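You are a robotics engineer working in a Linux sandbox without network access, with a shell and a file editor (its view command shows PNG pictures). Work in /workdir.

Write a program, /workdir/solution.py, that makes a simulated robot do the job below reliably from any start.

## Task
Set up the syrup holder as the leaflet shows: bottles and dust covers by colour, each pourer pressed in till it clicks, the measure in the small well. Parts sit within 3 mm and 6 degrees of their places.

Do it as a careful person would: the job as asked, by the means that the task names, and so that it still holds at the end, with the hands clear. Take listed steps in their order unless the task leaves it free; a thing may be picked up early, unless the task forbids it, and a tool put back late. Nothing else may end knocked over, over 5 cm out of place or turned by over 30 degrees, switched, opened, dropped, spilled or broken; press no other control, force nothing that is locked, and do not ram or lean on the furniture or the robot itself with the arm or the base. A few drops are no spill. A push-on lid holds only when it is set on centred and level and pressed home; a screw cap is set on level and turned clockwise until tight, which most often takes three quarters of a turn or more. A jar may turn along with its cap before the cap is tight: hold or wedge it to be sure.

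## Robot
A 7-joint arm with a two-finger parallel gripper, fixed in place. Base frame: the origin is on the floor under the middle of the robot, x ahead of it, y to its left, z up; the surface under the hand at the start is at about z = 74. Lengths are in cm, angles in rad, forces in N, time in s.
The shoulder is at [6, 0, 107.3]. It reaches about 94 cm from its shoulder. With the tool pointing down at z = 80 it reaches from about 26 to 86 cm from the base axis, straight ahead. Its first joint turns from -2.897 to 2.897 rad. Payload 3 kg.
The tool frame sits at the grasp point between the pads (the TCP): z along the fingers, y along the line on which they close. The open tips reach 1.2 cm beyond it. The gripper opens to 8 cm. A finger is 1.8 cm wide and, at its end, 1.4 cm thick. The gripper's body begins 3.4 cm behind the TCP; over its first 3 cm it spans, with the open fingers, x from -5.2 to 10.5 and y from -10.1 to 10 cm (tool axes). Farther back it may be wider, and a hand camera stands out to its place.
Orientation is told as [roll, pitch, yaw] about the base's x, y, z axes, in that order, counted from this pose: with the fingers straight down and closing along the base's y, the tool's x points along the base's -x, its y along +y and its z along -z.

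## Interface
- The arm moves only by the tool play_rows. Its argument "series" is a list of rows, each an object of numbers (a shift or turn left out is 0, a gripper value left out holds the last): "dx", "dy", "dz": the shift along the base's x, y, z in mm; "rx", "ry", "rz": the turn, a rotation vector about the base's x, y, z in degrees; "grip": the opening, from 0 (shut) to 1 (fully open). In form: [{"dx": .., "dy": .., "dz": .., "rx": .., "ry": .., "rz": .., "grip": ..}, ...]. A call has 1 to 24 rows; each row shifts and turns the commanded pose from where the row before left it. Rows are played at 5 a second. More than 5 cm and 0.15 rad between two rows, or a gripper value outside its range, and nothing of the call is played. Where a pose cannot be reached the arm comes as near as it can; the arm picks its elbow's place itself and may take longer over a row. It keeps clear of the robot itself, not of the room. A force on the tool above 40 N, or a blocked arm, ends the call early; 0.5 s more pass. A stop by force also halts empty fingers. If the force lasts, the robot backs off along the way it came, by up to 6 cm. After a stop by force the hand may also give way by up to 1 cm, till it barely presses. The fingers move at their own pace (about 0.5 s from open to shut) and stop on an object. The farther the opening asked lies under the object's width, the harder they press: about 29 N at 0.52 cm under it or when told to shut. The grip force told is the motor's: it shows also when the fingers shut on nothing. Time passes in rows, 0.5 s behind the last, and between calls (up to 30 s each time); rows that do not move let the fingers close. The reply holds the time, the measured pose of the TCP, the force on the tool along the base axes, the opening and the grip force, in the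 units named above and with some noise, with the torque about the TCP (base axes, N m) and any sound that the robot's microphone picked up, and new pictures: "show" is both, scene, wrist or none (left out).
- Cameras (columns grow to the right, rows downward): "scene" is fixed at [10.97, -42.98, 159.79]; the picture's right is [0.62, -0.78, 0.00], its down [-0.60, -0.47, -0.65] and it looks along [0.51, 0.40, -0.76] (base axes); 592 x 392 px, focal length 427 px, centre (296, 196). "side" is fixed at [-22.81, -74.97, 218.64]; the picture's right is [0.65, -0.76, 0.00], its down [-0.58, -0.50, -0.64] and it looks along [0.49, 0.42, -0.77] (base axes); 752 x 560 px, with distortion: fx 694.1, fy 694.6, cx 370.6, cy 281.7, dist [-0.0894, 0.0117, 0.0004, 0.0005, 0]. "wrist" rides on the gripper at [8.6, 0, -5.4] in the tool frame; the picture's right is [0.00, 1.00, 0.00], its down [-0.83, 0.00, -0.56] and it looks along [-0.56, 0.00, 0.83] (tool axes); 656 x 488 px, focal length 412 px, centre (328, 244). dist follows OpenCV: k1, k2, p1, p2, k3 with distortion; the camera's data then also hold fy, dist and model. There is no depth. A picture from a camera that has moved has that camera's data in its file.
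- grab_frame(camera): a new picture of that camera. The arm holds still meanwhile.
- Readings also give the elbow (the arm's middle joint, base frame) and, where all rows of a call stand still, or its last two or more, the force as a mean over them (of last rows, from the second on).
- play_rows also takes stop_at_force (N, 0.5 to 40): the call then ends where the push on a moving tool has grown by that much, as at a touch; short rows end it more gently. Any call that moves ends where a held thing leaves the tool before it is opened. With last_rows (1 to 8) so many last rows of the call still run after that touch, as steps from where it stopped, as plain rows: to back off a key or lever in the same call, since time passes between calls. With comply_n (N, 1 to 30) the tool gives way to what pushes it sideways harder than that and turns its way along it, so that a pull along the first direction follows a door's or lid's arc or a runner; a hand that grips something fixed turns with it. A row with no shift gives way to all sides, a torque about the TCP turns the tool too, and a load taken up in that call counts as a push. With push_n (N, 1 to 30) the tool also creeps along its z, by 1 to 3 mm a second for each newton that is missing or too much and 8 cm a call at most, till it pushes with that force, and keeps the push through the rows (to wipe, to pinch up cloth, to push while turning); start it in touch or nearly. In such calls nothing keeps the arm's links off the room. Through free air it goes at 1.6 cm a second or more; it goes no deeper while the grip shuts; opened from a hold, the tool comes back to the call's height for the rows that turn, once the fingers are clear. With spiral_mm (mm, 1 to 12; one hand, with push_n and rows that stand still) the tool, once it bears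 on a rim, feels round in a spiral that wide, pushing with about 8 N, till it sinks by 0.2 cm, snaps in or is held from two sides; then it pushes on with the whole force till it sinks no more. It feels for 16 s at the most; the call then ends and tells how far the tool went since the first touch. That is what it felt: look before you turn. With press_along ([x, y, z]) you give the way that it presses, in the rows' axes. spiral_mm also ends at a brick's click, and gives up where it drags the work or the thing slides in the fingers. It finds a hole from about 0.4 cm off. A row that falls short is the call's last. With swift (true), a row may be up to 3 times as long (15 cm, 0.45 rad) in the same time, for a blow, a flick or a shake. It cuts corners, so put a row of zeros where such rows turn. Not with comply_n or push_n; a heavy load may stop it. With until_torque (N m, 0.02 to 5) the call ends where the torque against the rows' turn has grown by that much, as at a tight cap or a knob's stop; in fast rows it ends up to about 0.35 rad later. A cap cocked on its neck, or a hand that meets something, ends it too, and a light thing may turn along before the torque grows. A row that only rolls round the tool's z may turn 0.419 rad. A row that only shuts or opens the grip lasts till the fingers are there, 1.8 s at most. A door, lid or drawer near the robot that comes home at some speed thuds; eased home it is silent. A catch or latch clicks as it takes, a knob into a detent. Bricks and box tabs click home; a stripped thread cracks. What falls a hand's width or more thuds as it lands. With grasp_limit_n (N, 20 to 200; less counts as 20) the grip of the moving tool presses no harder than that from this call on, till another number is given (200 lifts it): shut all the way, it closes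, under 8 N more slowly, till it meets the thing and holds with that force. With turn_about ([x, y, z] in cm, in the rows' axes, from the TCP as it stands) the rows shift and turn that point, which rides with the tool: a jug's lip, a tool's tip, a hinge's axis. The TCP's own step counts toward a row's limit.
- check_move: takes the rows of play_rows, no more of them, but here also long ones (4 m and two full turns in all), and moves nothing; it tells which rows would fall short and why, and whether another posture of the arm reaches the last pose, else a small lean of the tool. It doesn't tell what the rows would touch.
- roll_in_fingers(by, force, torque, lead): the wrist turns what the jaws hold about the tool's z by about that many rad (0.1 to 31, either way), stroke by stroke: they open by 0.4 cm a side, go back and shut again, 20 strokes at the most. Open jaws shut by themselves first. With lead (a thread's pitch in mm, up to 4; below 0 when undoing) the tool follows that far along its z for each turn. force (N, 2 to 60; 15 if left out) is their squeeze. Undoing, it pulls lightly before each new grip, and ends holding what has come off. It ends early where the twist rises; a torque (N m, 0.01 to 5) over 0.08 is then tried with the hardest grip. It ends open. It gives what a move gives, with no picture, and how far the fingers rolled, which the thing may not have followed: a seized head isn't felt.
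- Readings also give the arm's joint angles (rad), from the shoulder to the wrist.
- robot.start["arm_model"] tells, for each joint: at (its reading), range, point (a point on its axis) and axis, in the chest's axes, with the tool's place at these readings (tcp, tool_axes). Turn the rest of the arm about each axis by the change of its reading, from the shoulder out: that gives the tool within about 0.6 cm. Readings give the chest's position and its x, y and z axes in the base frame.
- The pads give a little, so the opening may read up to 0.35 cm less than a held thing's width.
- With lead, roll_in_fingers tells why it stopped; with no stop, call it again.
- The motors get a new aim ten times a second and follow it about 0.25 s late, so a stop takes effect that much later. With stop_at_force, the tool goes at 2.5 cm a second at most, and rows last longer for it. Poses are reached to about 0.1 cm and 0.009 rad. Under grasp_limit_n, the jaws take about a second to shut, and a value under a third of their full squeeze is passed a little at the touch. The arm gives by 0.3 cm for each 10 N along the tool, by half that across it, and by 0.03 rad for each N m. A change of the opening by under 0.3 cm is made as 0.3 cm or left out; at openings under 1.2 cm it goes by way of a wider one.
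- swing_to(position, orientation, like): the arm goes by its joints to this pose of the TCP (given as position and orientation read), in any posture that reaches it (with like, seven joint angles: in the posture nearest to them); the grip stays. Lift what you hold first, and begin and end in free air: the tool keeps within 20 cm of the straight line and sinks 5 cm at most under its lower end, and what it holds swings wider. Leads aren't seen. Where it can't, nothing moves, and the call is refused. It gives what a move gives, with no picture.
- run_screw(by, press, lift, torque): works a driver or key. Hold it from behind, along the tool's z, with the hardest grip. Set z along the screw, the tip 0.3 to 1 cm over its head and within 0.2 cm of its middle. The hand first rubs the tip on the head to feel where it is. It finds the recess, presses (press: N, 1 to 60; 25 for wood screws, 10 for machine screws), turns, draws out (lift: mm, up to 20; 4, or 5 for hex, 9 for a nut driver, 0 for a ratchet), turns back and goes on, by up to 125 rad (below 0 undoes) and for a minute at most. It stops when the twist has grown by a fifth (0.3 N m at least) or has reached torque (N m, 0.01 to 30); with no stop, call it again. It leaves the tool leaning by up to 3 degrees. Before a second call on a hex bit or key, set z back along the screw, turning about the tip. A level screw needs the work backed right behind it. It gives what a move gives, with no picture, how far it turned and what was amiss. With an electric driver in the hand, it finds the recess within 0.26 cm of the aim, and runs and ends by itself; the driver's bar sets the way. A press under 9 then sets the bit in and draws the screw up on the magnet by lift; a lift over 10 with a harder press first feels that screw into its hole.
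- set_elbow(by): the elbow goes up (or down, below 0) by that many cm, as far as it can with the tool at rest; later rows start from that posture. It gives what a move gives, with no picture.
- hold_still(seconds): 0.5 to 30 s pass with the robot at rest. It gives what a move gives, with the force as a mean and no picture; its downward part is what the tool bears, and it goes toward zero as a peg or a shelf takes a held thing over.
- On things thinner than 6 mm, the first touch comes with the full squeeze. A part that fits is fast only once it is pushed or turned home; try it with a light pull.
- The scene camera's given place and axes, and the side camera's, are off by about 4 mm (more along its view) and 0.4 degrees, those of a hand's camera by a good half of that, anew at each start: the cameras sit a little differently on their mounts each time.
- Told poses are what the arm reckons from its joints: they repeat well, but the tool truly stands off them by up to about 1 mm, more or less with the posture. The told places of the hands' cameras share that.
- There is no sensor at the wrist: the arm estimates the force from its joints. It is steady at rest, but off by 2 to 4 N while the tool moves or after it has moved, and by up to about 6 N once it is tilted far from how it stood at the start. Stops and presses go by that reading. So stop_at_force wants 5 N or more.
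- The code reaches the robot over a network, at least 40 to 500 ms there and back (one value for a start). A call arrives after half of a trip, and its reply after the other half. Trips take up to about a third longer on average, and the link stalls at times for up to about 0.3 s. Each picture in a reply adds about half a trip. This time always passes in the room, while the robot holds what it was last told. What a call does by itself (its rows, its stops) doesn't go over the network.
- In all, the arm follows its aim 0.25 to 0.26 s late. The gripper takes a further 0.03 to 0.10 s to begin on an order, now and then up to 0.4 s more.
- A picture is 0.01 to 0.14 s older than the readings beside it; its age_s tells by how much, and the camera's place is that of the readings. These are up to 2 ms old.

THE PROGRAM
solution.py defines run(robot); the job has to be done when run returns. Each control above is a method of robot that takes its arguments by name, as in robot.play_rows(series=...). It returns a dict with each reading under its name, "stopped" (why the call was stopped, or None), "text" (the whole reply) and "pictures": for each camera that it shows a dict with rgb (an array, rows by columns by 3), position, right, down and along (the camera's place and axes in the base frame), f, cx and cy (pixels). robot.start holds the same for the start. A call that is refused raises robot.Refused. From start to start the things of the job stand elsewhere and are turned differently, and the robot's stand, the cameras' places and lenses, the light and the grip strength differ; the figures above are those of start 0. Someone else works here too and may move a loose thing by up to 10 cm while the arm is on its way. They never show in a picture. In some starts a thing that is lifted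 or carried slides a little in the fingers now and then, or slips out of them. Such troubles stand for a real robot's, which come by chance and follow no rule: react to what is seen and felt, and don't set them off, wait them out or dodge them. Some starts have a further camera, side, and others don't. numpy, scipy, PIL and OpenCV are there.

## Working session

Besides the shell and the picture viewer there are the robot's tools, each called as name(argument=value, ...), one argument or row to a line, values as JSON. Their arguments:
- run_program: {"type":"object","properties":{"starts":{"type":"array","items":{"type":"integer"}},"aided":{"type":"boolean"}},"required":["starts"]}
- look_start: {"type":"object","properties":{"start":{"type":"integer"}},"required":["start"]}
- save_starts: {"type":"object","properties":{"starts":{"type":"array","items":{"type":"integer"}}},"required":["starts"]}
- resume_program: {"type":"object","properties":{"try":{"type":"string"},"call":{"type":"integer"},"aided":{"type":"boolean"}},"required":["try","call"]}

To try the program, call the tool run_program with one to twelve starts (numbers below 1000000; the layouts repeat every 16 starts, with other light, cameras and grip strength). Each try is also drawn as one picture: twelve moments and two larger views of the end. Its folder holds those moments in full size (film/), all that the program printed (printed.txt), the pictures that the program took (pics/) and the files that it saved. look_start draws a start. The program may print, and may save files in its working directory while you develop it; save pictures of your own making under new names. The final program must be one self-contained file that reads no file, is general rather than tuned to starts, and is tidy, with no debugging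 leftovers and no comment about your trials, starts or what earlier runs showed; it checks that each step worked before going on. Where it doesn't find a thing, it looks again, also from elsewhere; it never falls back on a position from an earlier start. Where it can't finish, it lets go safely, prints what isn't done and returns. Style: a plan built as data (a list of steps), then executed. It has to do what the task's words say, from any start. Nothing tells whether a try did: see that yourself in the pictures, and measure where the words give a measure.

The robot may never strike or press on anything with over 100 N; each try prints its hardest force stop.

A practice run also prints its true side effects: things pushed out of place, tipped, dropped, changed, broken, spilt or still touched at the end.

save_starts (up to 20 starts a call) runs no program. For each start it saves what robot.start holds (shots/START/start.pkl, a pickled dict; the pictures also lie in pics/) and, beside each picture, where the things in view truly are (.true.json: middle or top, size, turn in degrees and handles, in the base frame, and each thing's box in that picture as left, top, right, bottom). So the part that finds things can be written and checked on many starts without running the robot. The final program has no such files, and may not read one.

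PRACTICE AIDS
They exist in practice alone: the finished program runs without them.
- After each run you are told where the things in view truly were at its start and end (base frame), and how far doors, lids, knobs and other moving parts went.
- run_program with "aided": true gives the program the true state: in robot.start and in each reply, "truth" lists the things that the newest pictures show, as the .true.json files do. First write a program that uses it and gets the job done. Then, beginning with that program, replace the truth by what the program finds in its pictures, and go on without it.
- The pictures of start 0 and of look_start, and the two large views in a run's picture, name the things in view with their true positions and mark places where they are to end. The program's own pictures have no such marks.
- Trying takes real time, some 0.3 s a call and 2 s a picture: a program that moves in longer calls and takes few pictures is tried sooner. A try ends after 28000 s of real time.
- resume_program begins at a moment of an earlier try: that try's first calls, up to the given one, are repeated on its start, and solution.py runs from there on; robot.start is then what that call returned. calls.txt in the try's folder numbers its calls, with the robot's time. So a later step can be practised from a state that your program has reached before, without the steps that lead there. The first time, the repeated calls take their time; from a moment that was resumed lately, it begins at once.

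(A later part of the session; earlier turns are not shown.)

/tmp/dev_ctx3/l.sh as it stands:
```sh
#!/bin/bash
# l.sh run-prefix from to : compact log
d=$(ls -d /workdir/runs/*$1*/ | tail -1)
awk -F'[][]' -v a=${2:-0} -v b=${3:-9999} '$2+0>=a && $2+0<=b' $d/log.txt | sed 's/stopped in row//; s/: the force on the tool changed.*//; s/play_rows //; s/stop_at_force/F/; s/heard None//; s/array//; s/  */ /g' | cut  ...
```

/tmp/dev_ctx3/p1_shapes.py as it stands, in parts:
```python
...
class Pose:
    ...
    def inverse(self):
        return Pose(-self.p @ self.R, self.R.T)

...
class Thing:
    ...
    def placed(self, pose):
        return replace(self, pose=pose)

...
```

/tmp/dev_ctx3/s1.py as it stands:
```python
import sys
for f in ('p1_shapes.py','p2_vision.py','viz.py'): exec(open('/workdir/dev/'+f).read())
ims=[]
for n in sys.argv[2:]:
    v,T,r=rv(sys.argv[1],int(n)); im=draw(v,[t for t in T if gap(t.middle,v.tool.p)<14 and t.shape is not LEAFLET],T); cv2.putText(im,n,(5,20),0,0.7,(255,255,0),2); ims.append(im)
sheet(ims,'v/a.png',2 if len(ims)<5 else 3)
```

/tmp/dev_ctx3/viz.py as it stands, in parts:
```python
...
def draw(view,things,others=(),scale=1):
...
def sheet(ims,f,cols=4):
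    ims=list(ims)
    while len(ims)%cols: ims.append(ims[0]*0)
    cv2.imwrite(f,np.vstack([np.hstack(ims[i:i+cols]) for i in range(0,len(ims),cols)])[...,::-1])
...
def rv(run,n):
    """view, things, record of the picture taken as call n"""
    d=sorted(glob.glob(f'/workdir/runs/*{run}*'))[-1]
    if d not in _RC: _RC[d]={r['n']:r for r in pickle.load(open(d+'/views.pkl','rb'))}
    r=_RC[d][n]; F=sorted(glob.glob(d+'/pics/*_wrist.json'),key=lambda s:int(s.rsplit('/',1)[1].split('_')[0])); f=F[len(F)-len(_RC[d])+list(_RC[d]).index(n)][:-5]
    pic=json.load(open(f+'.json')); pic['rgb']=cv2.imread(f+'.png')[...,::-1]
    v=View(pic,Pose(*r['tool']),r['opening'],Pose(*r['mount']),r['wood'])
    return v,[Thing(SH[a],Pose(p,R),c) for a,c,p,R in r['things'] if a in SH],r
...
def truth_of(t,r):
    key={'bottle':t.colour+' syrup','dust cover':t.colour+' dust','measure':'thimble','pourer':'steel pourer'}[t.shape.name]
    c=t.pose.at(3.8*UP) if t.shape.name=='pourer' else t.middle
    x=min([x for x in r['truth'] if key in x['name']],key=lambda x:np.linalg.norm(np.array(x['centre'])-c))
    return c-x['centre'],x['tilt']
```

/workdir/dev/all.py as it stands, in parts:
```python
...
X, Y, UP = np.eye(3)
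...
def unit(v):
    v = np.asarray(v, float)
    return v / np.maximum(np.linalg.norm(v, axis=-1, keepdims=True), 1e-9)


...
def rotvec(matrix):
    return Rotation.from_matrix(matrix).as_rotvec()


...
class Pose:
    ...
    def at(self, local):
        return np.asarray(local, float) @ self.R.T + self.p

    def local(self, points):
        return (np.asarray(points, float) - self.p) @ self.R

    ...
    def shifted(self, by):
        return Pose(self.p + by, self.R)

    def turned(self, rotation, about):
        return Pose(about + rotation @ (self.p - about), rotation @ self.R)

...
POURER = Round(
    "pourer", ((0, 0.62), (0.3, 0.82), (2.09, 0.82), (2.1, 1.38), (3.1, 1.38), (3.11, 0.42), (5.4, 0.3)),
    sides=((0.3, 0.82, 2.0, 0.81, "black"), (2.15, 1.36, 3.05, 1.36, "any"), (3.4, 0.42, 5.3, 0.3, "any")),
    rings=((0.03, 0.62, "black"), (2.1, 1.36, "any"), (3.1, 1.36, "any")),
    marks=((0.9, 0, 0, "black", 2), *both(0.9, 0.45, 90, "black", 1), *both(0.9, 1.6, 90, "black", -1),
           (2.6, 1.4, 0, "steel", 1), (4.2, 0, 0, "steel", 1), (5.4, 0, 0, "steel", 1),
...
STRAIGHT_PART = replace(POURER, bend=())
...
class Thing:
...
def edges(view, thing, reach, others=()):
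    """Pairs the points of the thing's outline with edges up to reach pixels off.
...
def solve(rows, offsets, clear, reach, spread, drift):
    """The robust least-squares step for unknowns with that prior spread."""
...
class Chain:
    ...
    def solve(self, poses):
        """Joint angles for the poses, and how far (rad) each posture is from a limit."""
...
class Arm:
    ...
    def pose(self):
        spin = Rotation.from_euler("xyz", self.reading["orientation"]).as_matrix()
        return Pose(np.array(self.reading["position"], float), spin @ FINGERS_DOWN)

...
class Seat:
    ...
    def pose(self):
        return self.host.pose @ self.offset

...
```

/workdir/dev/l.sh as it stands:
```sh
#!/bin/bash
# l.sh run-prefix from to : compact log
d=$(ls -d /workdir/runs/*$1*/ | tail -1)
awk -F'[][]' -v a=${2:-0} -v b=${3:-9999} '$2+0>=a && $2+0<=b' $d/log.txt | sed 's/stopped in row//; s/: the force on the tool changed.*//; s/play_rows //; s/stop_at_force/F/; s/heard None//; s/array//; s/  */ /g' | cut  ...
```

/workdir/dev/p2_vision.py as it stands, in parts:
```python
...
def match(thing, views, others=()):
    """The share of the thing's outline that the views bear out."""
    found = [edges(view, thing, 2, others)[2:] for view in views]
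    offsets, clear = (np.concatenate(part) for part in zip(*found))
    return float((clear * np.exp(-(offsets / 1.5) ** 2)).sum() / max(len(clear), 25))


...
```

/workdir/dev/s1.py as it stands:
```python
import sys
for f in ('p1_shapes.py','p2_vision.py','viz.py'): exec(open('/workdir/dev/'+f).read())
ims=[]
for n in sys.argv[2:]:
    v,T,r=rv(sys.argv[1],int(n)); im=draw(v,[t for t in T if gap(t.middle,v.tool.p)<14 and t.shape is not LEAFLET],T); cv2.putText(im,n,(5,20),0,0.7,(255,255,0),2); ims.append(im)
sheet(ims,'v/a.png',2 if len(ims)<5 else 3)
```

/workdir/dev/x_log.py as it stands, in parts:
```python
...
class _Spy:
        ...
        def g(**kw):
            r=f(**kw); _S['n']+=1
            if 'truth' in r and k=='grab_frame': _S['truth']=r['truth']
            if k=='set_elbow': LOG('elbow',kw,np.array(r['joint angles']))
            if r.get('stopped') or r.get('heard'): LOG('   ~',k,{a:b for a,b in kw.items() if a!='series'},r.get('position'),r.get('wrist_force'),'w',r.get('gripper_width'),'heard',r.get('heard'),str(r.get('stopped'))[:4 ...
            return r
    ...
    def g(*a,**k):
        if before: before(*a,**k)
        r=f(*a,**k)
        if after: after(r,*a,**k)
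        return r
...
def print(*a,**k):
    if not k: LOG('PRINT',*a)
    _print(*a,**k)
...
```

View /workdir/runs/015_start258/film.png

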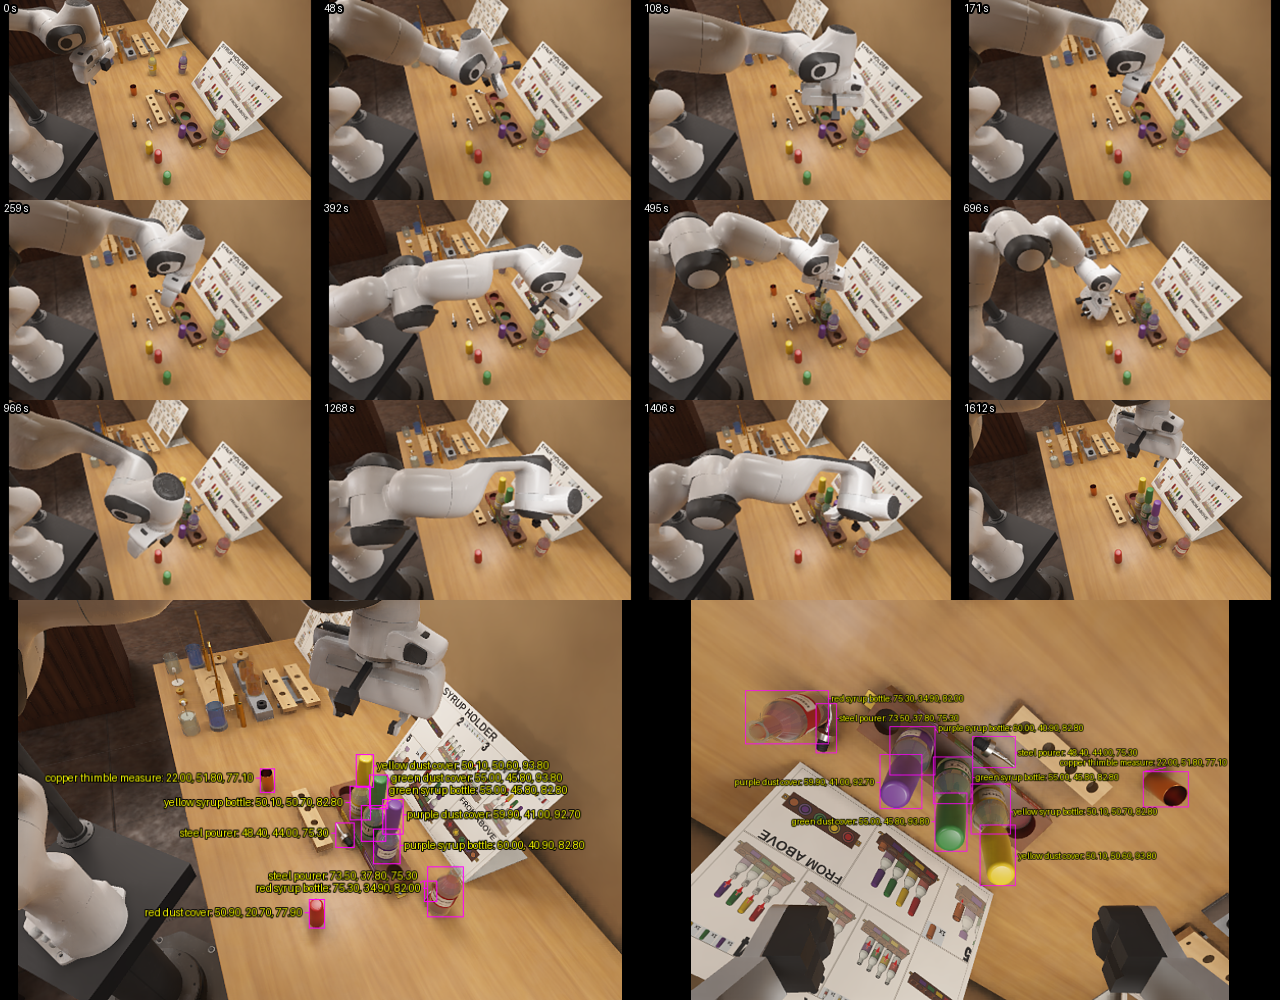

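```bash
cd /workdir; python3 dev/s1.py 015_start258 36 33; dev/l.sh 015_start258 241 480 200 | grep -v "lined\|seated off" | cut -c1-200 | head -90
```

```text
[241] grip 1 merit 1.7 open 4.76
[244] PRINT pourer in the green bottle: the pourer is not where it was; looking again
[244] look_round [32.11 33.53 77.05] (-75, -25, 25, 75)
[253] searched; missing [] True ['pourer [25.2 39.39 75.51] tilt 90.2 m 0.72 err [0.12 0.01 0.19] tilt 92 yaw 16.0']
[253] == choose pourer in the purple bottle | pourer [25.2 39.39 75.51] tilt 90.2 m 0.72 err [0.12 0.01 0.19] tilt 92 yaw 16.0 merit 1.89 seat (([23.68, 34.08, 75.51]), 0.0) t 1029 clock 596.4
[257] grip 7 merit 1.97 open 4.76
[263] picked pourer [25.19 39.28 75.63] tilt 92.3 m 0.72 err [ 0.19 -0.09 0.18] tilt 92 yaw 16.0 w 2.65 q [ 0.85 0.47 0.23 2.45 -0.46 0.3 -0.26]
[265] held pourer [25.2 39.04 77.27] tilt 94.1 m 0.51 err [ 0.18 -0.34 0.2 ] tilt 92 yaw 16.0 shift [ 0.18 -0.01 -0.15] turn 1.6
[267] held pourer [23.64 33.99 77.75] tilt 93.4 m 0.56 err [-0.1 -0.32 0.22] tilt 90 yaw -32.0 shift [ 0.06 -0.01 -0.1 ] turn 1.5
[270] ~ {'F': 7} [25.28, 36.45, 75.64] [2.5, -0.2, 1.0] w 2.65 8
[270] pressed True off [0.07 0.02 0.13]
[273] look_round [25.13 36.31 75.5 ] (-45, 45)
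[278] look_round [25.13 36.31 75.5 ] (-60, 0, 60)
[284] recheck pourer [23.54 34.28 75.64] tilt 92.7 m 0.37 err [-0.1 -0.4 0.16] tilt 92 yaw -27.0
[284] released True pourer [23.54 34.28 75.64] tilt 92.7 m 0.72 err [-0.1 -0.4 0.16] tilt 92 yaw -27.0 bend 60
[284] == choose pourer in the purple bottle | pourer [23.54 34.28 75.64] tilt 92.7 m 0.72 err [-0.1 -0.4 0.16] tilt 92 yaw -27.0 merit 1.53 seat (([60.13, 40.75, 88.75]), 2.1) t 1104 clock 675.2
[288] grip 1 merit 1.88 open 4.76
[294] picked pourer [23.82 34.58 75.55] tilt 91.3 m 0.72 err [ 0.14 -0.07 0.17] tilt 92 yaw -27.0 w 2.65 q [ 0.89 0.63 0.18 2.08 -0.05 1.17 0.12]
[296] held pourer [23.86 34.59 77.11] tilt 91.6 m 0.62 err [ 0.08 -0.06 0.2 ] tilt 92 yaw -27.0 shift [ 0.09 0.01 -0.01] turn 0.2
[299] held pourer [60.27 40.61 92.87] tilt 1.9 m 0.55 err [ 0.37 -0.32 -0.14] tilt 0 yaw -23.0 shift [ 0.17 -0. -0.16] turn 2.2
[301] ~ {'F': 6} [60.26, 40.62, 93.87] [3.6, 2.0, 2.9] w 2.65 11
[302] ~ {'push_n': 8, 'spiral_mm': 4, 'press_along': [0, 0, -1]} [60.15, 40.98, 93.12] [3.0, 1.7, 3.4] w 2.65 4: it sank and bears again, or is
[303] ~ {'F': 15} [60.22, 40.98, 93.1] [4.8, 2.5, 2.2] w 2.65 9
[304] ~ {'F': 20} [60.27, 41.01, 93.09] [2.9, 1.1, 2.8] w 2.65 11
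[305] ~ {'F': 26} [60.57, 40.94, 91.94] [3.7, 3.2, 2.7] w 2.68 23
[306] ~ {'F': 32} [60.96, 40.94, 91.9] [5.2, 2.8, 4.7] w 2.68 16
[306] pressed True off [ 0.77 0.36 -0.05]
[309] look_round [60.13 40.71 91.44] (-45, 45)
[314] look_round [60.2 40.8 91.6] (-60, 0, 60)
[320] recheck pourer [60.15 40.78 88.9 ] tilt 0.0 m 0.35 err [-0.75 -0.22 -0.9 ] tilt 19 yaw -22.0
[320] released True pourer [60.15 40.78 88.9 ] tilt 0.0 m 0.72 err [-0.75 -0.22 -0.9 ] tilt 19 yaw -22.0 bend -87
[320] == choose pourer in the green bottle | pourer [32.75 57.86 75.54] tilt 91.8 m 0.67 err [ 0.14 -0.08 0.12] tilt 92 yaw 1.0 merit 1.66 seat (([26.69, 32.12, 75.54]), 0.0) t 1229 clock 765.9
[324] grip 7 merit 1.76 open 4.76
[330] picked pourer [32.77 57.84 75.49] tilt 91.4 m 0.67 err [ 0.17 -0.06 0.1 ] tilt 92 yaw 1.0 w 2.68 q [ 0.99 0.79 0.12 1.77 -0.11 0.6 1.16]
[332] held pourer [32.2 57.79 77.33] tilt 90.4 m 0.53 err [-0.3 -0.1 0.5] tilt 92 yaw 1.0 shift [ 0.55 -0.03 -0.37] turn 1.0
[334] held pourer [26.74 32.14 77.53] tilt 95.6 m 0.51 err [-0.38 -0.07 0.26] tilt 92 yaw 0.0 shift [-0.01 -0.02 -0.03] turn 4.7
[337] ~ {'F': 7} [29.94, 32.11, 75.58] [0.2, -0.2, 2.1] w 2.68 7
[337] pressed True off [ 0.06 -0.01 0.28]
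[340] look_round [29.42 32.11 75.4 ] (-45, 45)
[345] recheck pourer [26.36 32.25 75.63] tilt 92.7 m 0.37 err [-0.94 -0. 0.15] tilt 92 yaw 62.0
[345] released True pourer [26.36 32.25 75.63] tilt 92.7 m 0.67 err [-0.94 -0. 0.15] tilt 92 yaw 62.0 bend 99
[345] == choose pourer in the green bottle | pourer [26.36 32.25 75.63] tilt 92.7 m 0.67 err [-0.94 -0. 0.15] tilt 92 yaw 62.0 merit 1.25 seat (([55.18, 45.72, 88.74]), 2.1) t 1285 clock 825.5
[349] grip 4 merit 1.88 open 4.76
[352] PRINT pourer in the green bottle: the pourer is not where it was; looking again
[352] look_round [29.08 32.21 77.05] (-75, -25, 25, 75)
[361] searched; missing [] True ['pourer [27.42 32.3 75.5 ] tilt 90.9 m 0.66 err [ 0.11 -0.05 0.14] tilt 92 yaw 62.0']
[361] == choose pourer in the green bottle | pourer [27.42 32.3 75.5 ] tilt 90.9 m 0.66 err [ 0.11 -0.05 0.14] tilt 92 yaw 62.0 merit 1.39 seat (([55.18, 45.72, 88.74]), 2.1) t 1323 clock 852.8
[365] grip 4 merit 1.75 open 4.76
[371] picked pourer [27.39 32.21 75.53] tilt 91.1 m 0.66 err [ 0.09 -0.15 0.16] tilt 92 yaw 62.0 w 2.65 q [ 0.98 0.58 -0.25 2.22 0.73 1.15 0.17]
[373] held pourer [27.42 32.17 77.15] tilt 91.7 m 0.63 err [ 0.12 -0.15 0.24] tilt 92 yaw 57.0 shift [ 0.11 -0.04 -0.01] turn 0.8
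[375] held pourer [55.22 45.71 92.89] tilt 0.2 m 0.72 err [ 0.01 -0.2 0.09] tilt 1 yaw -140.0 shift [-0.09 0. 0.04] turn 0.5
[378] ~ {'F': 15} [54.98, 45.57, 91.98] [-0.3, -4.0, -4.4] w 2.65 heard snap 15
[378] pressed True off [0.01 0.04 0.06]
[381] look_round [55.18 45.72 91.44] (-45, 45)
[386] recheck pourer [55.17 45.72 88.74] tilt 0.0 m 0.61 err [ 0.17 -0.08 0.04] tilt 0 yaw -140.0
[386] released True pourer [55.17 45.72 88.74] tilt 0.0 m 0.66 err [ 0.17 -0.08 0.04] tilt 0 yaw -140.0 bend -137
[386] == choose yellow dust cover | yellow dust cover [45.54 22.89 74.05] tilt 0.0 m 0.56 err [ 0.04 -0.01 0.1 ] tilt 0 merit 1.98 seat (([50.27, 50.65, 89.84]), 6.5) t 1382 clock 909.6
[390] grip 0 merit 1.99 open 5.2
[396] picked yellow dust cover [45.65 22.88 74.05] tilt 0.0 m 0.56 err [ 0.15 -0.02 0.1 ] tilt 0 w 3.28 q [ 0.19 0.35 0.28 2.51 -0.31 0.3 0.4 ]
[398] held yellow dust cover [45.62 22.87 75.52] tilt 0.2 m 0.75 err [ 0.12 -0.04 -0.03] tilt 0 shift [0.04 0.01 0.02] turn 0.1
[401] held yellow dust cover [50.38 50.66 98.25] tilt 0.2 m 0.60 err [ 0.27 -0.03 -0.1 ] tilt 0 shift [-0.11 -0.01 0.04] turn 0.1
[405] ~ {'F': 7} [50.29, 50.57, 95.06] [2.2, 0.7, -0.2] w 3.28 12
[405] pressed True off [ 0.06 0.01 -0.04]
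[408] recheck yellow dust cover [50.3 50.58 89.84] tilt 0.0 m 0.71 err [ 0.2 -0.02 -0.01] tilt 0
[408] == choose green dust cover | green dust cover [57.95 13.58 74.05] tilt 0.0 m 0.57 err [ 0.05 -0.12 0.1 ] tilt 0 merit 1.98 seat (([55.18, 45.72, 89.84]), 6.5) t 1435 clock 954.6
[413] grip 0 merit 1.99 open 5.2
[419] picked green dust cover [58.01 13.61 74.05] tilt 0.0 m 0.57 err [ 0.11 -0.09 0.1 ] tilt 0 w 3.25 q [-0.08 0.5 0.3 2.24 -0.34 0.45 0.15]
[421] held green dust cover [57.96 13.6 75.47] tilt 0.0 m 0.48 err [ 0.06 -0.1 -0.08] tilt 0 shift [0.01 0.01 0.07] turn 0.1
[424] held green dust cover [55.28 45.72 98.37] tilt 0.3 m 0.67 err [ 0.16 -0.1 0.02] tilt 0 shift [-0.02 0.01 -0.06] turn 0.1
[428] ~ {'F': 7} [55.2, 45.7, 95.08] [2.0, -0.9, 1.9] w 3.22 11
[428] pressed True off [ 0.04 -0.01 0.03]
[431] recheck green dust cover [55.24 45.71 89.84] tilt 0.0 m 0.66 err [ 0.24 -0.09 -0.01] tilt 0
[431] == choose purple dust cover | purple dust cover [56.59 36.55 74.05] tilt 0.0 m 0.59 err [ 0.19 -0.05 0.1 ] tilt 0 merit 1.6 seat (([60.13, 40.75, 89.85]), 6.5) t 1489 clock 1002.5
[436] grip 3 merit 1.79 open 5.2
[442] picked purple dust cover [56.57 36.6 74.05] tilt 0.0 m 0.59 err [0.17 0. 0.1 ] tilt 0 w 3.2 q [ 0.56 0.65 0.01 2.2 -0.25 -0.24 0.13]
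[444] held purple dust cover [56.41 36.49 75.7 ] tilt 0.2 m 0.65 err [ 0.02 -0.1 0.15] tilt 0 shift [ 0.05 0. -0.28] turn 0.1
[446] held purple dust cover [60.2 40.82 98.26] tilt 0.4 m 0.57 err [ 0.1 -0.11 0.11] tilt 0 shift [-0.03 0.01 0.07] turn 0.1
[448] ~ {'F': 6} [60.14, 40.42, 101.02] [0.7, -0.6, 0.9] w 3.2 14
[449] ~ {'push_n': 8, 'spiral_mm': 4, 'press_along': [0, 0, -1]} [60.51, 39.99, 100.31] [0.7, -0.7, -1.9] w 3.2 4: it sank and bears again, or is
[451] held purple dust cover [61.01 40.87 98.39] tilt 11.5 m 0.55 err [0.17 0.02 0.06] tilt 13 shift [-0.82 -0.05 0.46] turn 10.1
[453] held purple dust cover [60.2 40.69 98.38] tilt 0.3 m 0.57 err [0.19 0. 0.03] tilt 2 shift [ 0.05 -0.01 -0.01] turn 0.1
[455] ~ {'F': 6} [60.14, 40.45, 100.91] [0.4, -1.1, 2.5] w 3.2 15
[456] ~ {'push_n': 8, 'spiral_mm': 4, 'press_along': [0, 0, -1]} [60.05, 40.59, 98.56] [0.8, 0.6, 0.4] w 3.2 4: it sank and bears again, or is
[458] held purple dust cover [60.1 40.6 98.34] tilt 0.6 m 0.55 err [ 0.17 0.08 -0.01] tilt 3 shift [-0.06 0. -0.01] turn 0.1
[460] held purple dust cover [60.18 40.79 98.26] tilt 0.2 m 0.52 err [0.19 0.07 0.01] tilt 2 shift [0. 0.01 0.01] turn 0.1
[462] ~ {'F': 6} [60.15, 40.42, 100.87] [0.9, -0.6, 1.1] w 3.2 16
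[463] ~ {'push_n': 8, 'spiral_mm': 4, 'press_along': [0, 0, -1]} [60.11, 40.48, 98.55] [1.7, 0.0, 1.7] w 3.2 4: it sank and bears again, or is
[465] held purple dust cover [60.19 40.58 98.35] tilt 0.8 m 0.54 err [ 0.25 0.04 -0. ] tilt 4 shift [-0.08 -0.02 -0.01] turn 0.2
[467] held purple dust cover [60.11 40.69 98.3 ] tilt 0.1 m 0.49 err [ 0.22 0.1 -0.05] tilt 3 shift [0.03 0.01 0.01] turn 0.1
[470] ~ {'F': 6} [60.07, 40.57, 98.55] [1.2, 0.3, 2.0] w 3.2 3
```

View /workdir/v/a.png

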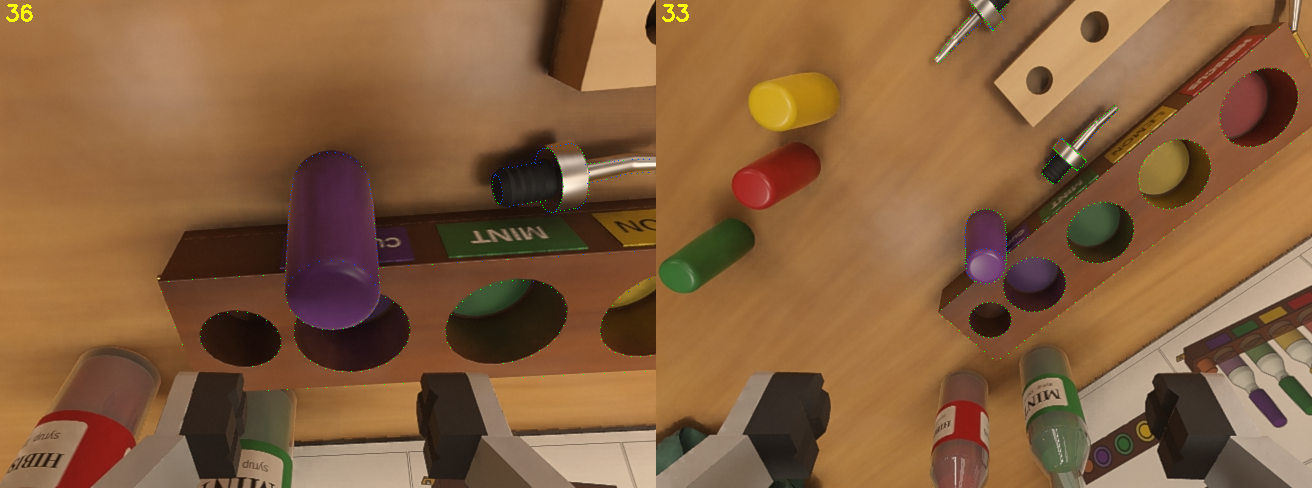

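```bash
cd /workdir; cat > dev/h1.py <<'E'
"""dataset of held sequences"""
import sys,re,os
for f in ('p1_shapes.py','p2_vision.py','viz.py'): exec(open('/workdir/dev/'+f).read())
def sequences(run,kind):
    seqs=[]; grip=None
    for line in open(glob.glob(f'/workdir/runs/*{run}')[0]+'/log.txt'):
        if m:=re.match(r'\[(\d+)\] grip (\d+)',line): grip=int(m[2])
        if m:=re.match(r'\[(\d+)\] picked ([a-z ]+) \[.*err \[([^\]]*)\]',line): cur=dict(run=run,grip=grip,name=m[2],ns=[],err0=np.array(m[3].split(),float)); seqs.append(cur)
        if m:=re.match(r'\[(\d+)\]\s+held ',line): cur['ns'].append(int(m[1]))
    return [s for s in seqs if kind in s['name'] and s['ns']]
def held(v,T,name): return min([x for x in T if x.name==name],key=lambda x:np.linalg.norm(x.middle-v.tool.p))
if __name__=='__main__':
  for run in sys.argv[2:]:
    for s in sequences(run,sys.argv[1]):
        v,T,r=rv(run,s['ns'][0]); t=held(v,T,s['name']); inhand=v.tool.inverse()@t.pose
        out=[]
        for n in s['ns'][:3]:
            v,T,r=rv(run,n); t=held(v,T,s['name']); p=t.placed(v.tool@inhand); e,tl=truth_of(p,r)
            out.append(f"{n} z{p.pose.p[2]:.0f} {(v.tool.R.T@e).round(1)} {p.tilt-tl:+.0f}")
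        print(run[-3:],'g',s['grip'],' | '.join(out))
E
python3 dev/h1.py pourer 015_start1 015_start258 015_start259 015_start261 015_start264 015_start271 | sed 's/  */ /g'
```

```text
rt1 g 0 160 z78 [-0.1 -0. -0.1] -1 | 162 z93 [-0. -0. -0.] -0
rt1 g 3 185 z77 [ 0. -0. -0.] -0 | 188 z93 [ 0.1 -0.1 -0.1] -1
rt1 g 14 211 z77 [ 0.1 -0.1 -0.1] -2 | 214 z77 [ 0. -0.1 -0.1] -2
rt1 g 1 238 z77 [ 0.1 -0. -0. ] -1 | 241 z93 [-0.1 -0. -0.2] +1
rt1 g 13 306 z77 [ 0.1 0. -0.2] -2 | 309 z78 [ 0.2 0. -0.2] -2
rt1 g 1 333 z77 [ 0. -0.1 -0.1] -0 | 336 z93 [ 0.3 -0. -0.5] -5
258 g 3 221 z77 [-0.1 -0. -0.1] -1 | 224 z93 [ 0.1 -0.1 -0. ] +1
258 g 7 265 z77 [ 0.2 -0.1 -0.1] +1 | 267 z77 [ 0.1 -0.1 -0.2] +0
258 g 1 296 z77 [ 0.1 -0.1 -0.1] -1 | 299 z93 [ 0.3 0. -0.2] +0
258 g 7 332 z77 [-0.2 -0.1 -0.1] -1 | 334 z77 [-0.2 -0.1 -0.1] -0
258 g 4 373 z77 [ 0. -0.1 -0.3] -1 | 375 z93 [ 0. -0.1 -0.2] -0
259 g 0 124 z78 [ 0. 0. -0.] -2 | 126 z93 [ 0. 0. -0.] -0
259 g 0 150 z78 [-0.1 -0.1 -0.1] -1 | 152 z93 [ 0. 0. -0.1] +0
259 g 3 175 z77 [ 0. 0. -0.] -1 | 178 z93 [0. 0. 0.1] -0
259 g 7 202 z77 [ 0. -0. -0.1] -0 | 204 z77 [ 0.1 -0.1 -0. ] +0
259 g 1 227 z77 [0.1 0.1 0. ] -1 | 230 z93 [ 0.1 0. -0. ] +0
261 g 13 41 z77 [ 0. 0.1 -0.2] -4 | 43 z77 [ 0. 0.1 -0.2] -4
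261 g 13 80 z77 [ 0.1 0. -0.2] -3 | 83 z78 [-0. 0.1 -0.2] -3
261 g 0 202 z78 [-0. -0. -0.] -1 | 204 z93 [ 0. -0. -0.1] -1
261 g 1 228 z77 [ 0.2 -0. -0.1] -1 | 231 z93 [-0.2 0. -0.4] -0
261 g 2 254 z77 [ 0.1 0. -0.1] -0 | 257 z93 [ 0. -0. -0.1] -0
261 g 7 281 z77 [ 0.1 -0.1 -0. ] +0 | 284 z77 [-0. -0.1 -0.1] +0
261 g 3 308 z77 [ 0.1 -0. -0.1] -0
261 g 3 330 z76 [ 0. -0. -0.1] -0 | 333 z93 [ 0.1 -0.1 -0.1] +0
264 g 0 128 z78 [ 0.1 -0. -0. ] -1 | 130 z93 [ 0.1 -0. -0. ] -1
264 g 2 153 z77 [-0. -0. -0.] -1 | 156 z93 [-0. -0. -0.] -1
264 g 8 179 z77 [-0.1 -0. 0.1] +1 | 181 z77 [-0.1 -0. 0.2] +1
264 g 3 205 z77 [ 0.1 -0. 0. ] -0 | 208 z93 [ 0.1 0. -0. ] -0
264 g 14 231 z77 [ 0.1 -0. -0.2] -2 | 233 z78 [ 0.1 -0. -0.2] -3
264 g 1 256 z77 [ 0.1 -0.1 0. ] +0 | 259 z93 [0.1 0. 0. ] -0
271 g 0 42 z78 [ 0. -0. -0.] -1 | 44 z79 [ 0.1 0. -0. ] -0
271 g 13 67 z77 [ 0.1 0.1 -0.2] -3 | 70 z77 [ 0.1 0.1 -0.2] -3
271 g 1 198 z77 [ 0.1 -0.1 -0. ] -1 | 201 z93 [ 0.1 -0.1 -0. ] -1
271 g 0 224 z78 [ 0. 0. -1.1] -3 | 226 z94 [ 0. 0.1 -1.1] -1
271 g 1 250 z77 [0.1 0.1 0. ] -1 | 253 z93 [ 0.1 -0. 0. ] +1
271 g 15 277 z77 [ 0.1 0. -0.1] -0 | 279 z78 [ 0.1 -0. -0.1] -0
271 g 1 302 z77 [0. 0. 0.1] +0 | 305 z93 [0.1 0. 0.1] +1
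```

```bash
cd /workdir; cat > dev/h2.py <<'E'
import sys
exec(open('/workdir/dev/h1.py').read().split("if __name__")[0])
ims=[]
for a in sys.argv[1:]:
    run,n=a.split(':'); n=int(n)
    s=[s for s in sequences(run,'') if n in s['ns']][0]
    v,T,r=rv(run,s['ns'][0]); t=held(v,T,s['name']); inhand=v.tool.inverse()@t.pose
    v,T,r=rv(run,n); t=held(v,T,s['name']); p=t.placed(v.tool@inhand)
    if p.shape is POURER: p=replace(p,shape=STRAIGHT_PART)
    im=draw(v,[p],[o for o in T if o is not t],scale=2.5)[620:1220,520:1120].copy(); cv2.putText(im,a[4:],(5,20),0,0.7,(255,255,0),2); ims.append(im)
sheet(ims,'v/a.png',3)
E
python3 dev/h2.py 015_start259:178 015_start264:156 015_start258:299 015_start1:336 015_start261:231 015_start271:226
```

```text
(no output)
```

View /workdir/v/a.png

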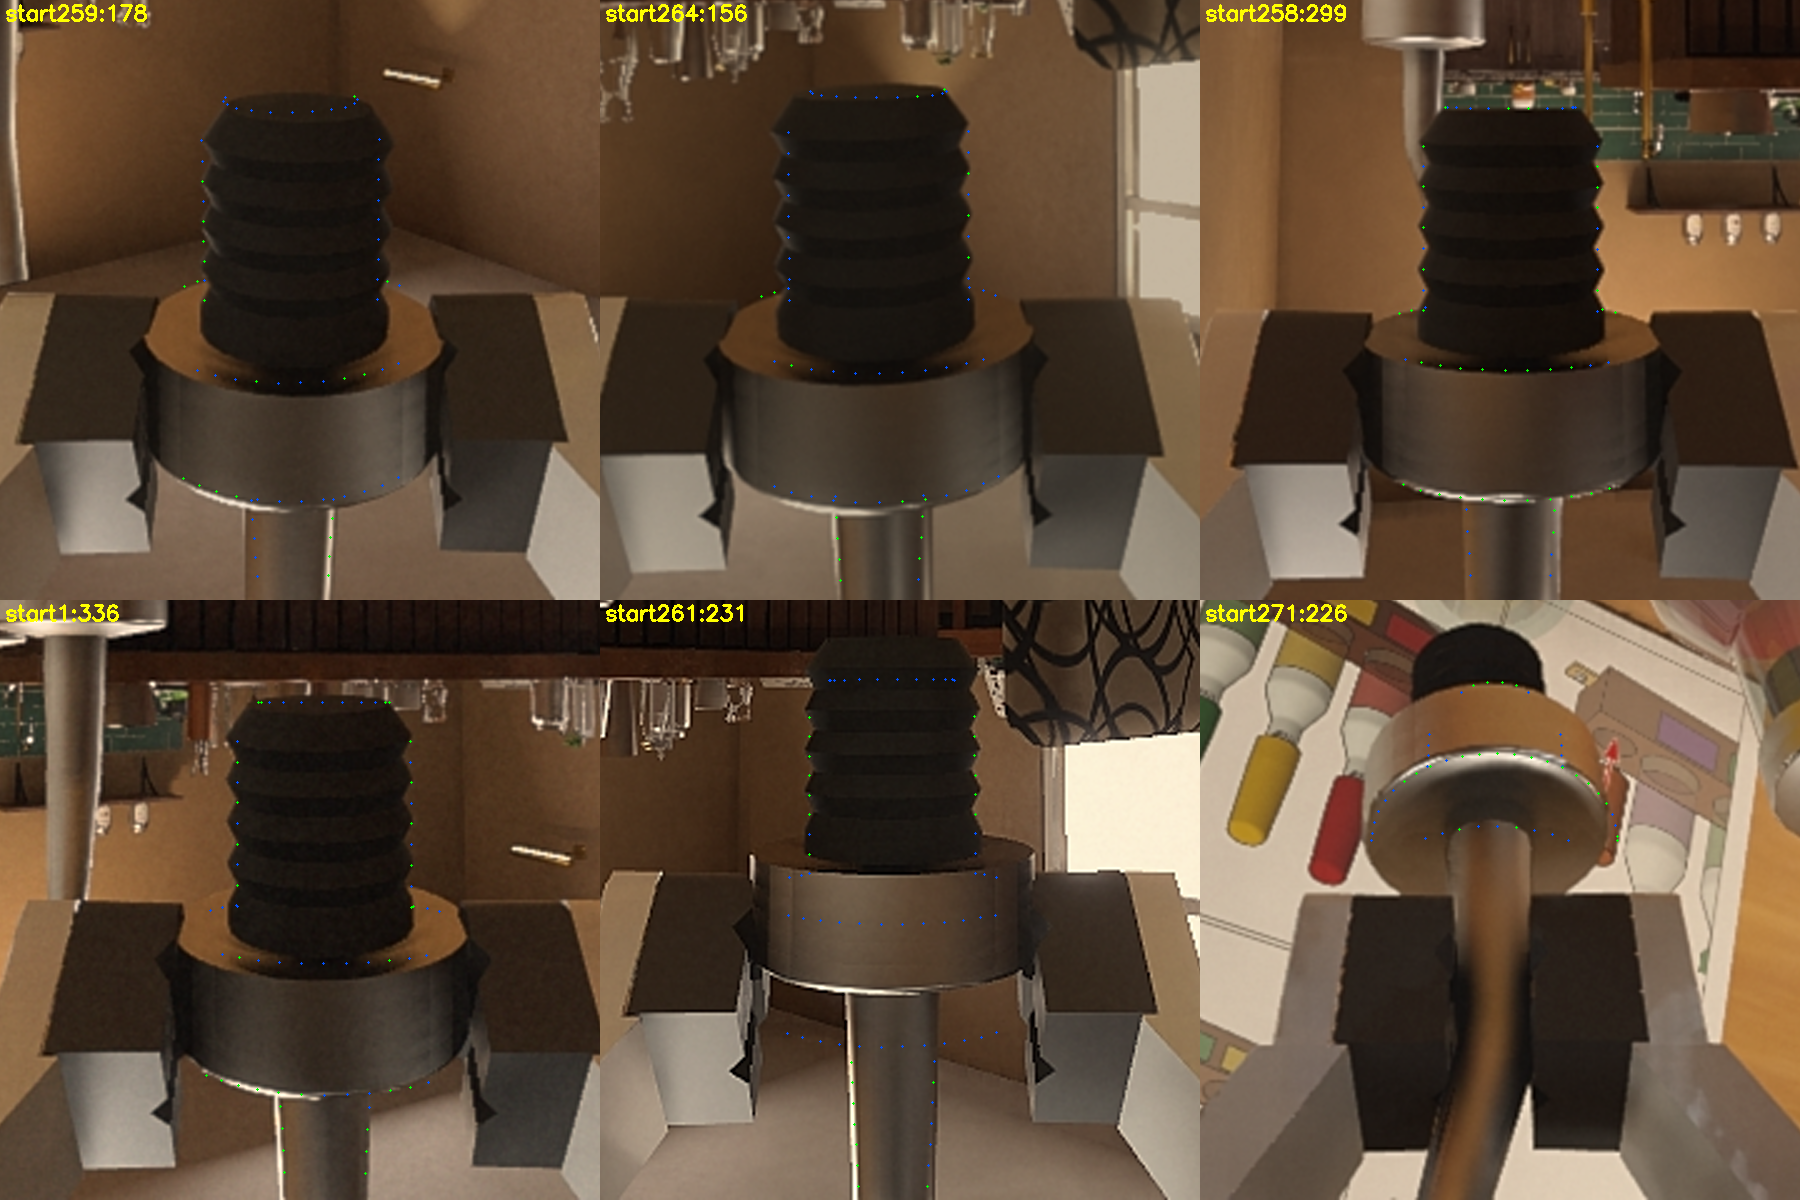

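```bash
cd /workdir; cat > dev/h3.py <<'E'
import sys
exec(open('/workdir/dev/h1.py').read().split("if __name__")[0])
RUNS=['015_start1','015_start258','015_start259','015_start261','015_start264','015_start271']
D=[]
for run in RUNS:
    for s in sequences(run,'pourer'):
        v,T,r=rv(run,s['ns'][0]); t=held(v,T,s['name']); inhand=v.tool.inverse()@t.pose
        for n in s['ns'][:2]:
            v,T,r=rv(run,n); t=held(v,T,s['name']); p=t.placed(v.tool@inhand); e,tl=truth_of(p,r)
            if np.linalg.norm(e)<0.3 and abs(p.tilt-tl)<2.1 and s['grip'] in (0,1,2,3,4,7,8): D.append([v,p.pose,p.pose,[o for o in T if o is not t],s['grip'],e])
print(len(D))
names='foot h1 pitch crest valley c0 ch1 c1 s0 s1'.split()
th=np.array([0.62,0.34,0.36,0.86,0.78,1.38,3.1,1.36,0.42,0.3])
def pieces(th):
    foot,h1,pitch,crest,valley,c0,ch1,c1,s0,s1=th
    z=[(0,foot)]+[(h1+k*pitch/2,(crest,valley)[k%2]) for k in range(9)]+[(2.1,crest)]
    sides=[(*a,*b) for a,b in zip(z,z[1:])]+[(2.15,c0,3.0,c0),(3.4,s0,5.3,s1)]
    rings=[(0,foot),(2.1,c0),(ch1,c1)]
    prof=tuple(z[:-1])+((2.09,crest),(2.1,c0),(ch1-0.05,c0),(ch1,c1),(ch1+.01,s0),(5.4,s1))
    return sides,rings,prof
for it in range(8):
    sides,rings,prof=pieces(th); dP=[[ (np.array(a)-np.array(b))/1e-3 for a,b in zip(sum(pieces(th+1e-3*e)[:2],[]),sides+rings)] for e in np.eye(len(th))]
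    N=len(th)+6*len(D); H=np.zeros((N,N)); g=np.zeros(N); reach=(6,5,4,3,3,2,2,2)[it]; stat={}
    for i,(v,pose,prior,others,_,_) in enumerate(D):
        ix=np.r_[np.arange(len(th)),len(th)+6*i+np.arange(6)]
        for k,pc in enumerate(sides+rings):
            sh=replace(STRAIGHT_PART,profile=prof,sides=((*pc,'any'),) if len(pc)==4 else (),rings=((*pc,'any'),) if len(pc)==2 else (),spacing=0.12)
            P,m,o,c=edges(v,Thing(sh,pose),reach,others)
            if not len(P): continue
            L=pose.local(P); rad=unit(L*(1,1,0))@pose.R.T; mr=(m*rad).sum(1); mh=m@pose.axis
            if len(pc)==4:
                s=(L[:,2]-pc[0])/(pc[2]-pc[0]); J=np.stack([mh*((1-s)*d[k][0]+s*d[k][2])+mr*((1-s)*d[k][1]+s*d[k][3]) for d in dP],1)
            else: J=np.stack([mh*d[k][0]+mr*d[k][1] for d in dP],1)
            J=np.hstack([J,m,np.cross(P-v.tool.p,m)]); w=c/(1+(o/(0.45*reach))**2)**2/4
            H[np.ix_(ix,ix)]+=J.T*w@J; g[ix]+=J.T*w@o
            stat.setdefault(k,[]).append(np.c_[c,o])
        sp=np.array([.1,.1,.1,.025,.025,.025]); R=pose.R@prior.R.T; drift=np.r_[pose.p-prior.turned(R,v.tool.p).p,rotvec(R)]
        H[ix[-6:],ix[-6:]]+=sp**-2.; g[ix[-6:]]-=drift/sp**2
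    H[np.arange(len(th)),np.arange(len(th))]+=0.1**-2
    x=np.linalg.solve(H,g); th=th+x[:len(th)]
    for i,d in enumerate(D):
        s=x[len(th)+6*i:][:6]; d[1]=d[1].turned(Rotation.from_rotvec(s[3:]).as_matrix(),d[0].tool.p).shifted(s[:3])
    print(dict(zip(names,th.round(3).tolist())))
for k,s in stat.items():
    s=np.vstack(s); print(k,np.round((sides+rings)[k],2),len(s),'clear',s[:,0].mean().round(2),'rms',np.sqrt((s[:,0]*s[:,1]**2).sum()/s[:,0].sum()).round(2))
E0=np.array([d[0].camera.R.T@d[5] for d in D]); E1=np.array([d[0].camera.R.T@(d[5]+d[1].at(3.8*UP)-d[2].at(3.8*UP)) for d in D])
print(E0.mean(0),E0.std(0),E1.mean(0),E1.std(0))
E
python3 dev/h3.py
```

```text
53
{'foot': 0.646, 'h1': 0.316, 'pitch': 0.376, 'crest': 0.861, 'valley': 0.806, 'c0': 1.388, 'ch1': 3.101, 'c1': 1.36, 's0': 0.433, 's1': 0.333}
{'foot': 0.659, 'h1': 0.302, 'pitch': 0.394, 'crest': 0.865, 'valley': 0.807, 'c0': 1.392, 'ch1': 3.099, 'c1': 1.364, 's0': 0.441, 's1': 0.345}
{'foot': 0.664, 'h1': 0.298, 'pitch': 0.403, 'crest': 0.872, 'valley': 0.797, 'c0': 1.396, 'ch1': 3.098, 'c1': 1.365, 's0': 0.449, 's1': 0.351}
{'foot': 0.666, 'h1': 0.299, 'pitch': 0.404, 'crest': 0.874, 'valley': 0.79, 'c0': 1.397, 'ch1': 3.098, 'c1': 1.364, 's0': 0.454, 's1': 0.357}
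{'foot': 0.668, 'h1': 0.3, 'pitch': 0.404, 'crest': 0.875, 'valley': 0.787, 'c0': 1.398, 'ch1': 3.1, 'c1': 1.364, 's0': 0.457, 's1': 0.365}
{'foot': 0.668, 'h1': 0.3, 'pitch': 0.403, 'crest': 0.875, 'valley': 0.786, 'c0': 1.398, 'ch1': 3.101, 'c1': 1.364, 's0': 0.458, 's1': 0.37}
{'foot': 0.668, 'h1': 0.3, 'pitch': 0.403, 'crest': 0.875, 'valley': 0.785, 'c0': 1.398, 'ch1': 3.103, 'c1': 1.364, 's0': 0.458, 's1': 0.375}
{'foot': 0.668, 'h1': 0.3, 'pitch': 0.403, 'crest': 0.875, 'valley': 0.785, 'c0': 1.398, 'ch1': 3.105, 'c1': 1.364, 's0': 0.458, 's1': 0.379}
0 [0.   0.67 0.3  0.88] 306 clear 0.91 rms 0.44
2 [0.5  0.79 0.7  0.88] 258 clear 0.69 rms 0.86
4 [0.9  0.79 1.11 0.88] 258 clear 0.68 rms 0.91
6 [1.31 0.79 1.51 0.88] 206 clear 0.85 rms 1.01
10 [2.15 1.4  3.   1.4 ] 28 clear 0.8 rms 0.26
12 [0.   0.67] 1417 clear 0.79 rms 0.68
13 [2.1 1.4] 1336 clear 0.82 rms 0.65
14 [3.1  1.36] 864 clear 0.82 rms 0.96
1 [0.3  0.88 0.5  0.79] 234 clear 0.78 rms 0.57
3 [0.7  0.88 0.9  0.79] 234 clear 0.75 rms 0.61
5 [1.11 0.88 1.31 0.79] 234 clear 0.75 rms 0.61
7 [1.51 0.88 1.71 0.79] 234 clear 0.77 rms 0.45
8 [1.71 0.79 1.91 0.88] 186 clear 0.9 rms 0.66
9 [1.91 0.88 2.1  0.88] 234 clear 0.94 rms 0.55
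11 [3.4  0.46 5.3  0.38] 526 clear 0.81 rms 0.73
[-0.03 -0.   -0.05] [0.05 0.08 0.08] [-0.02  0.01 -0.04] [0.04 0.07 0.06]
```

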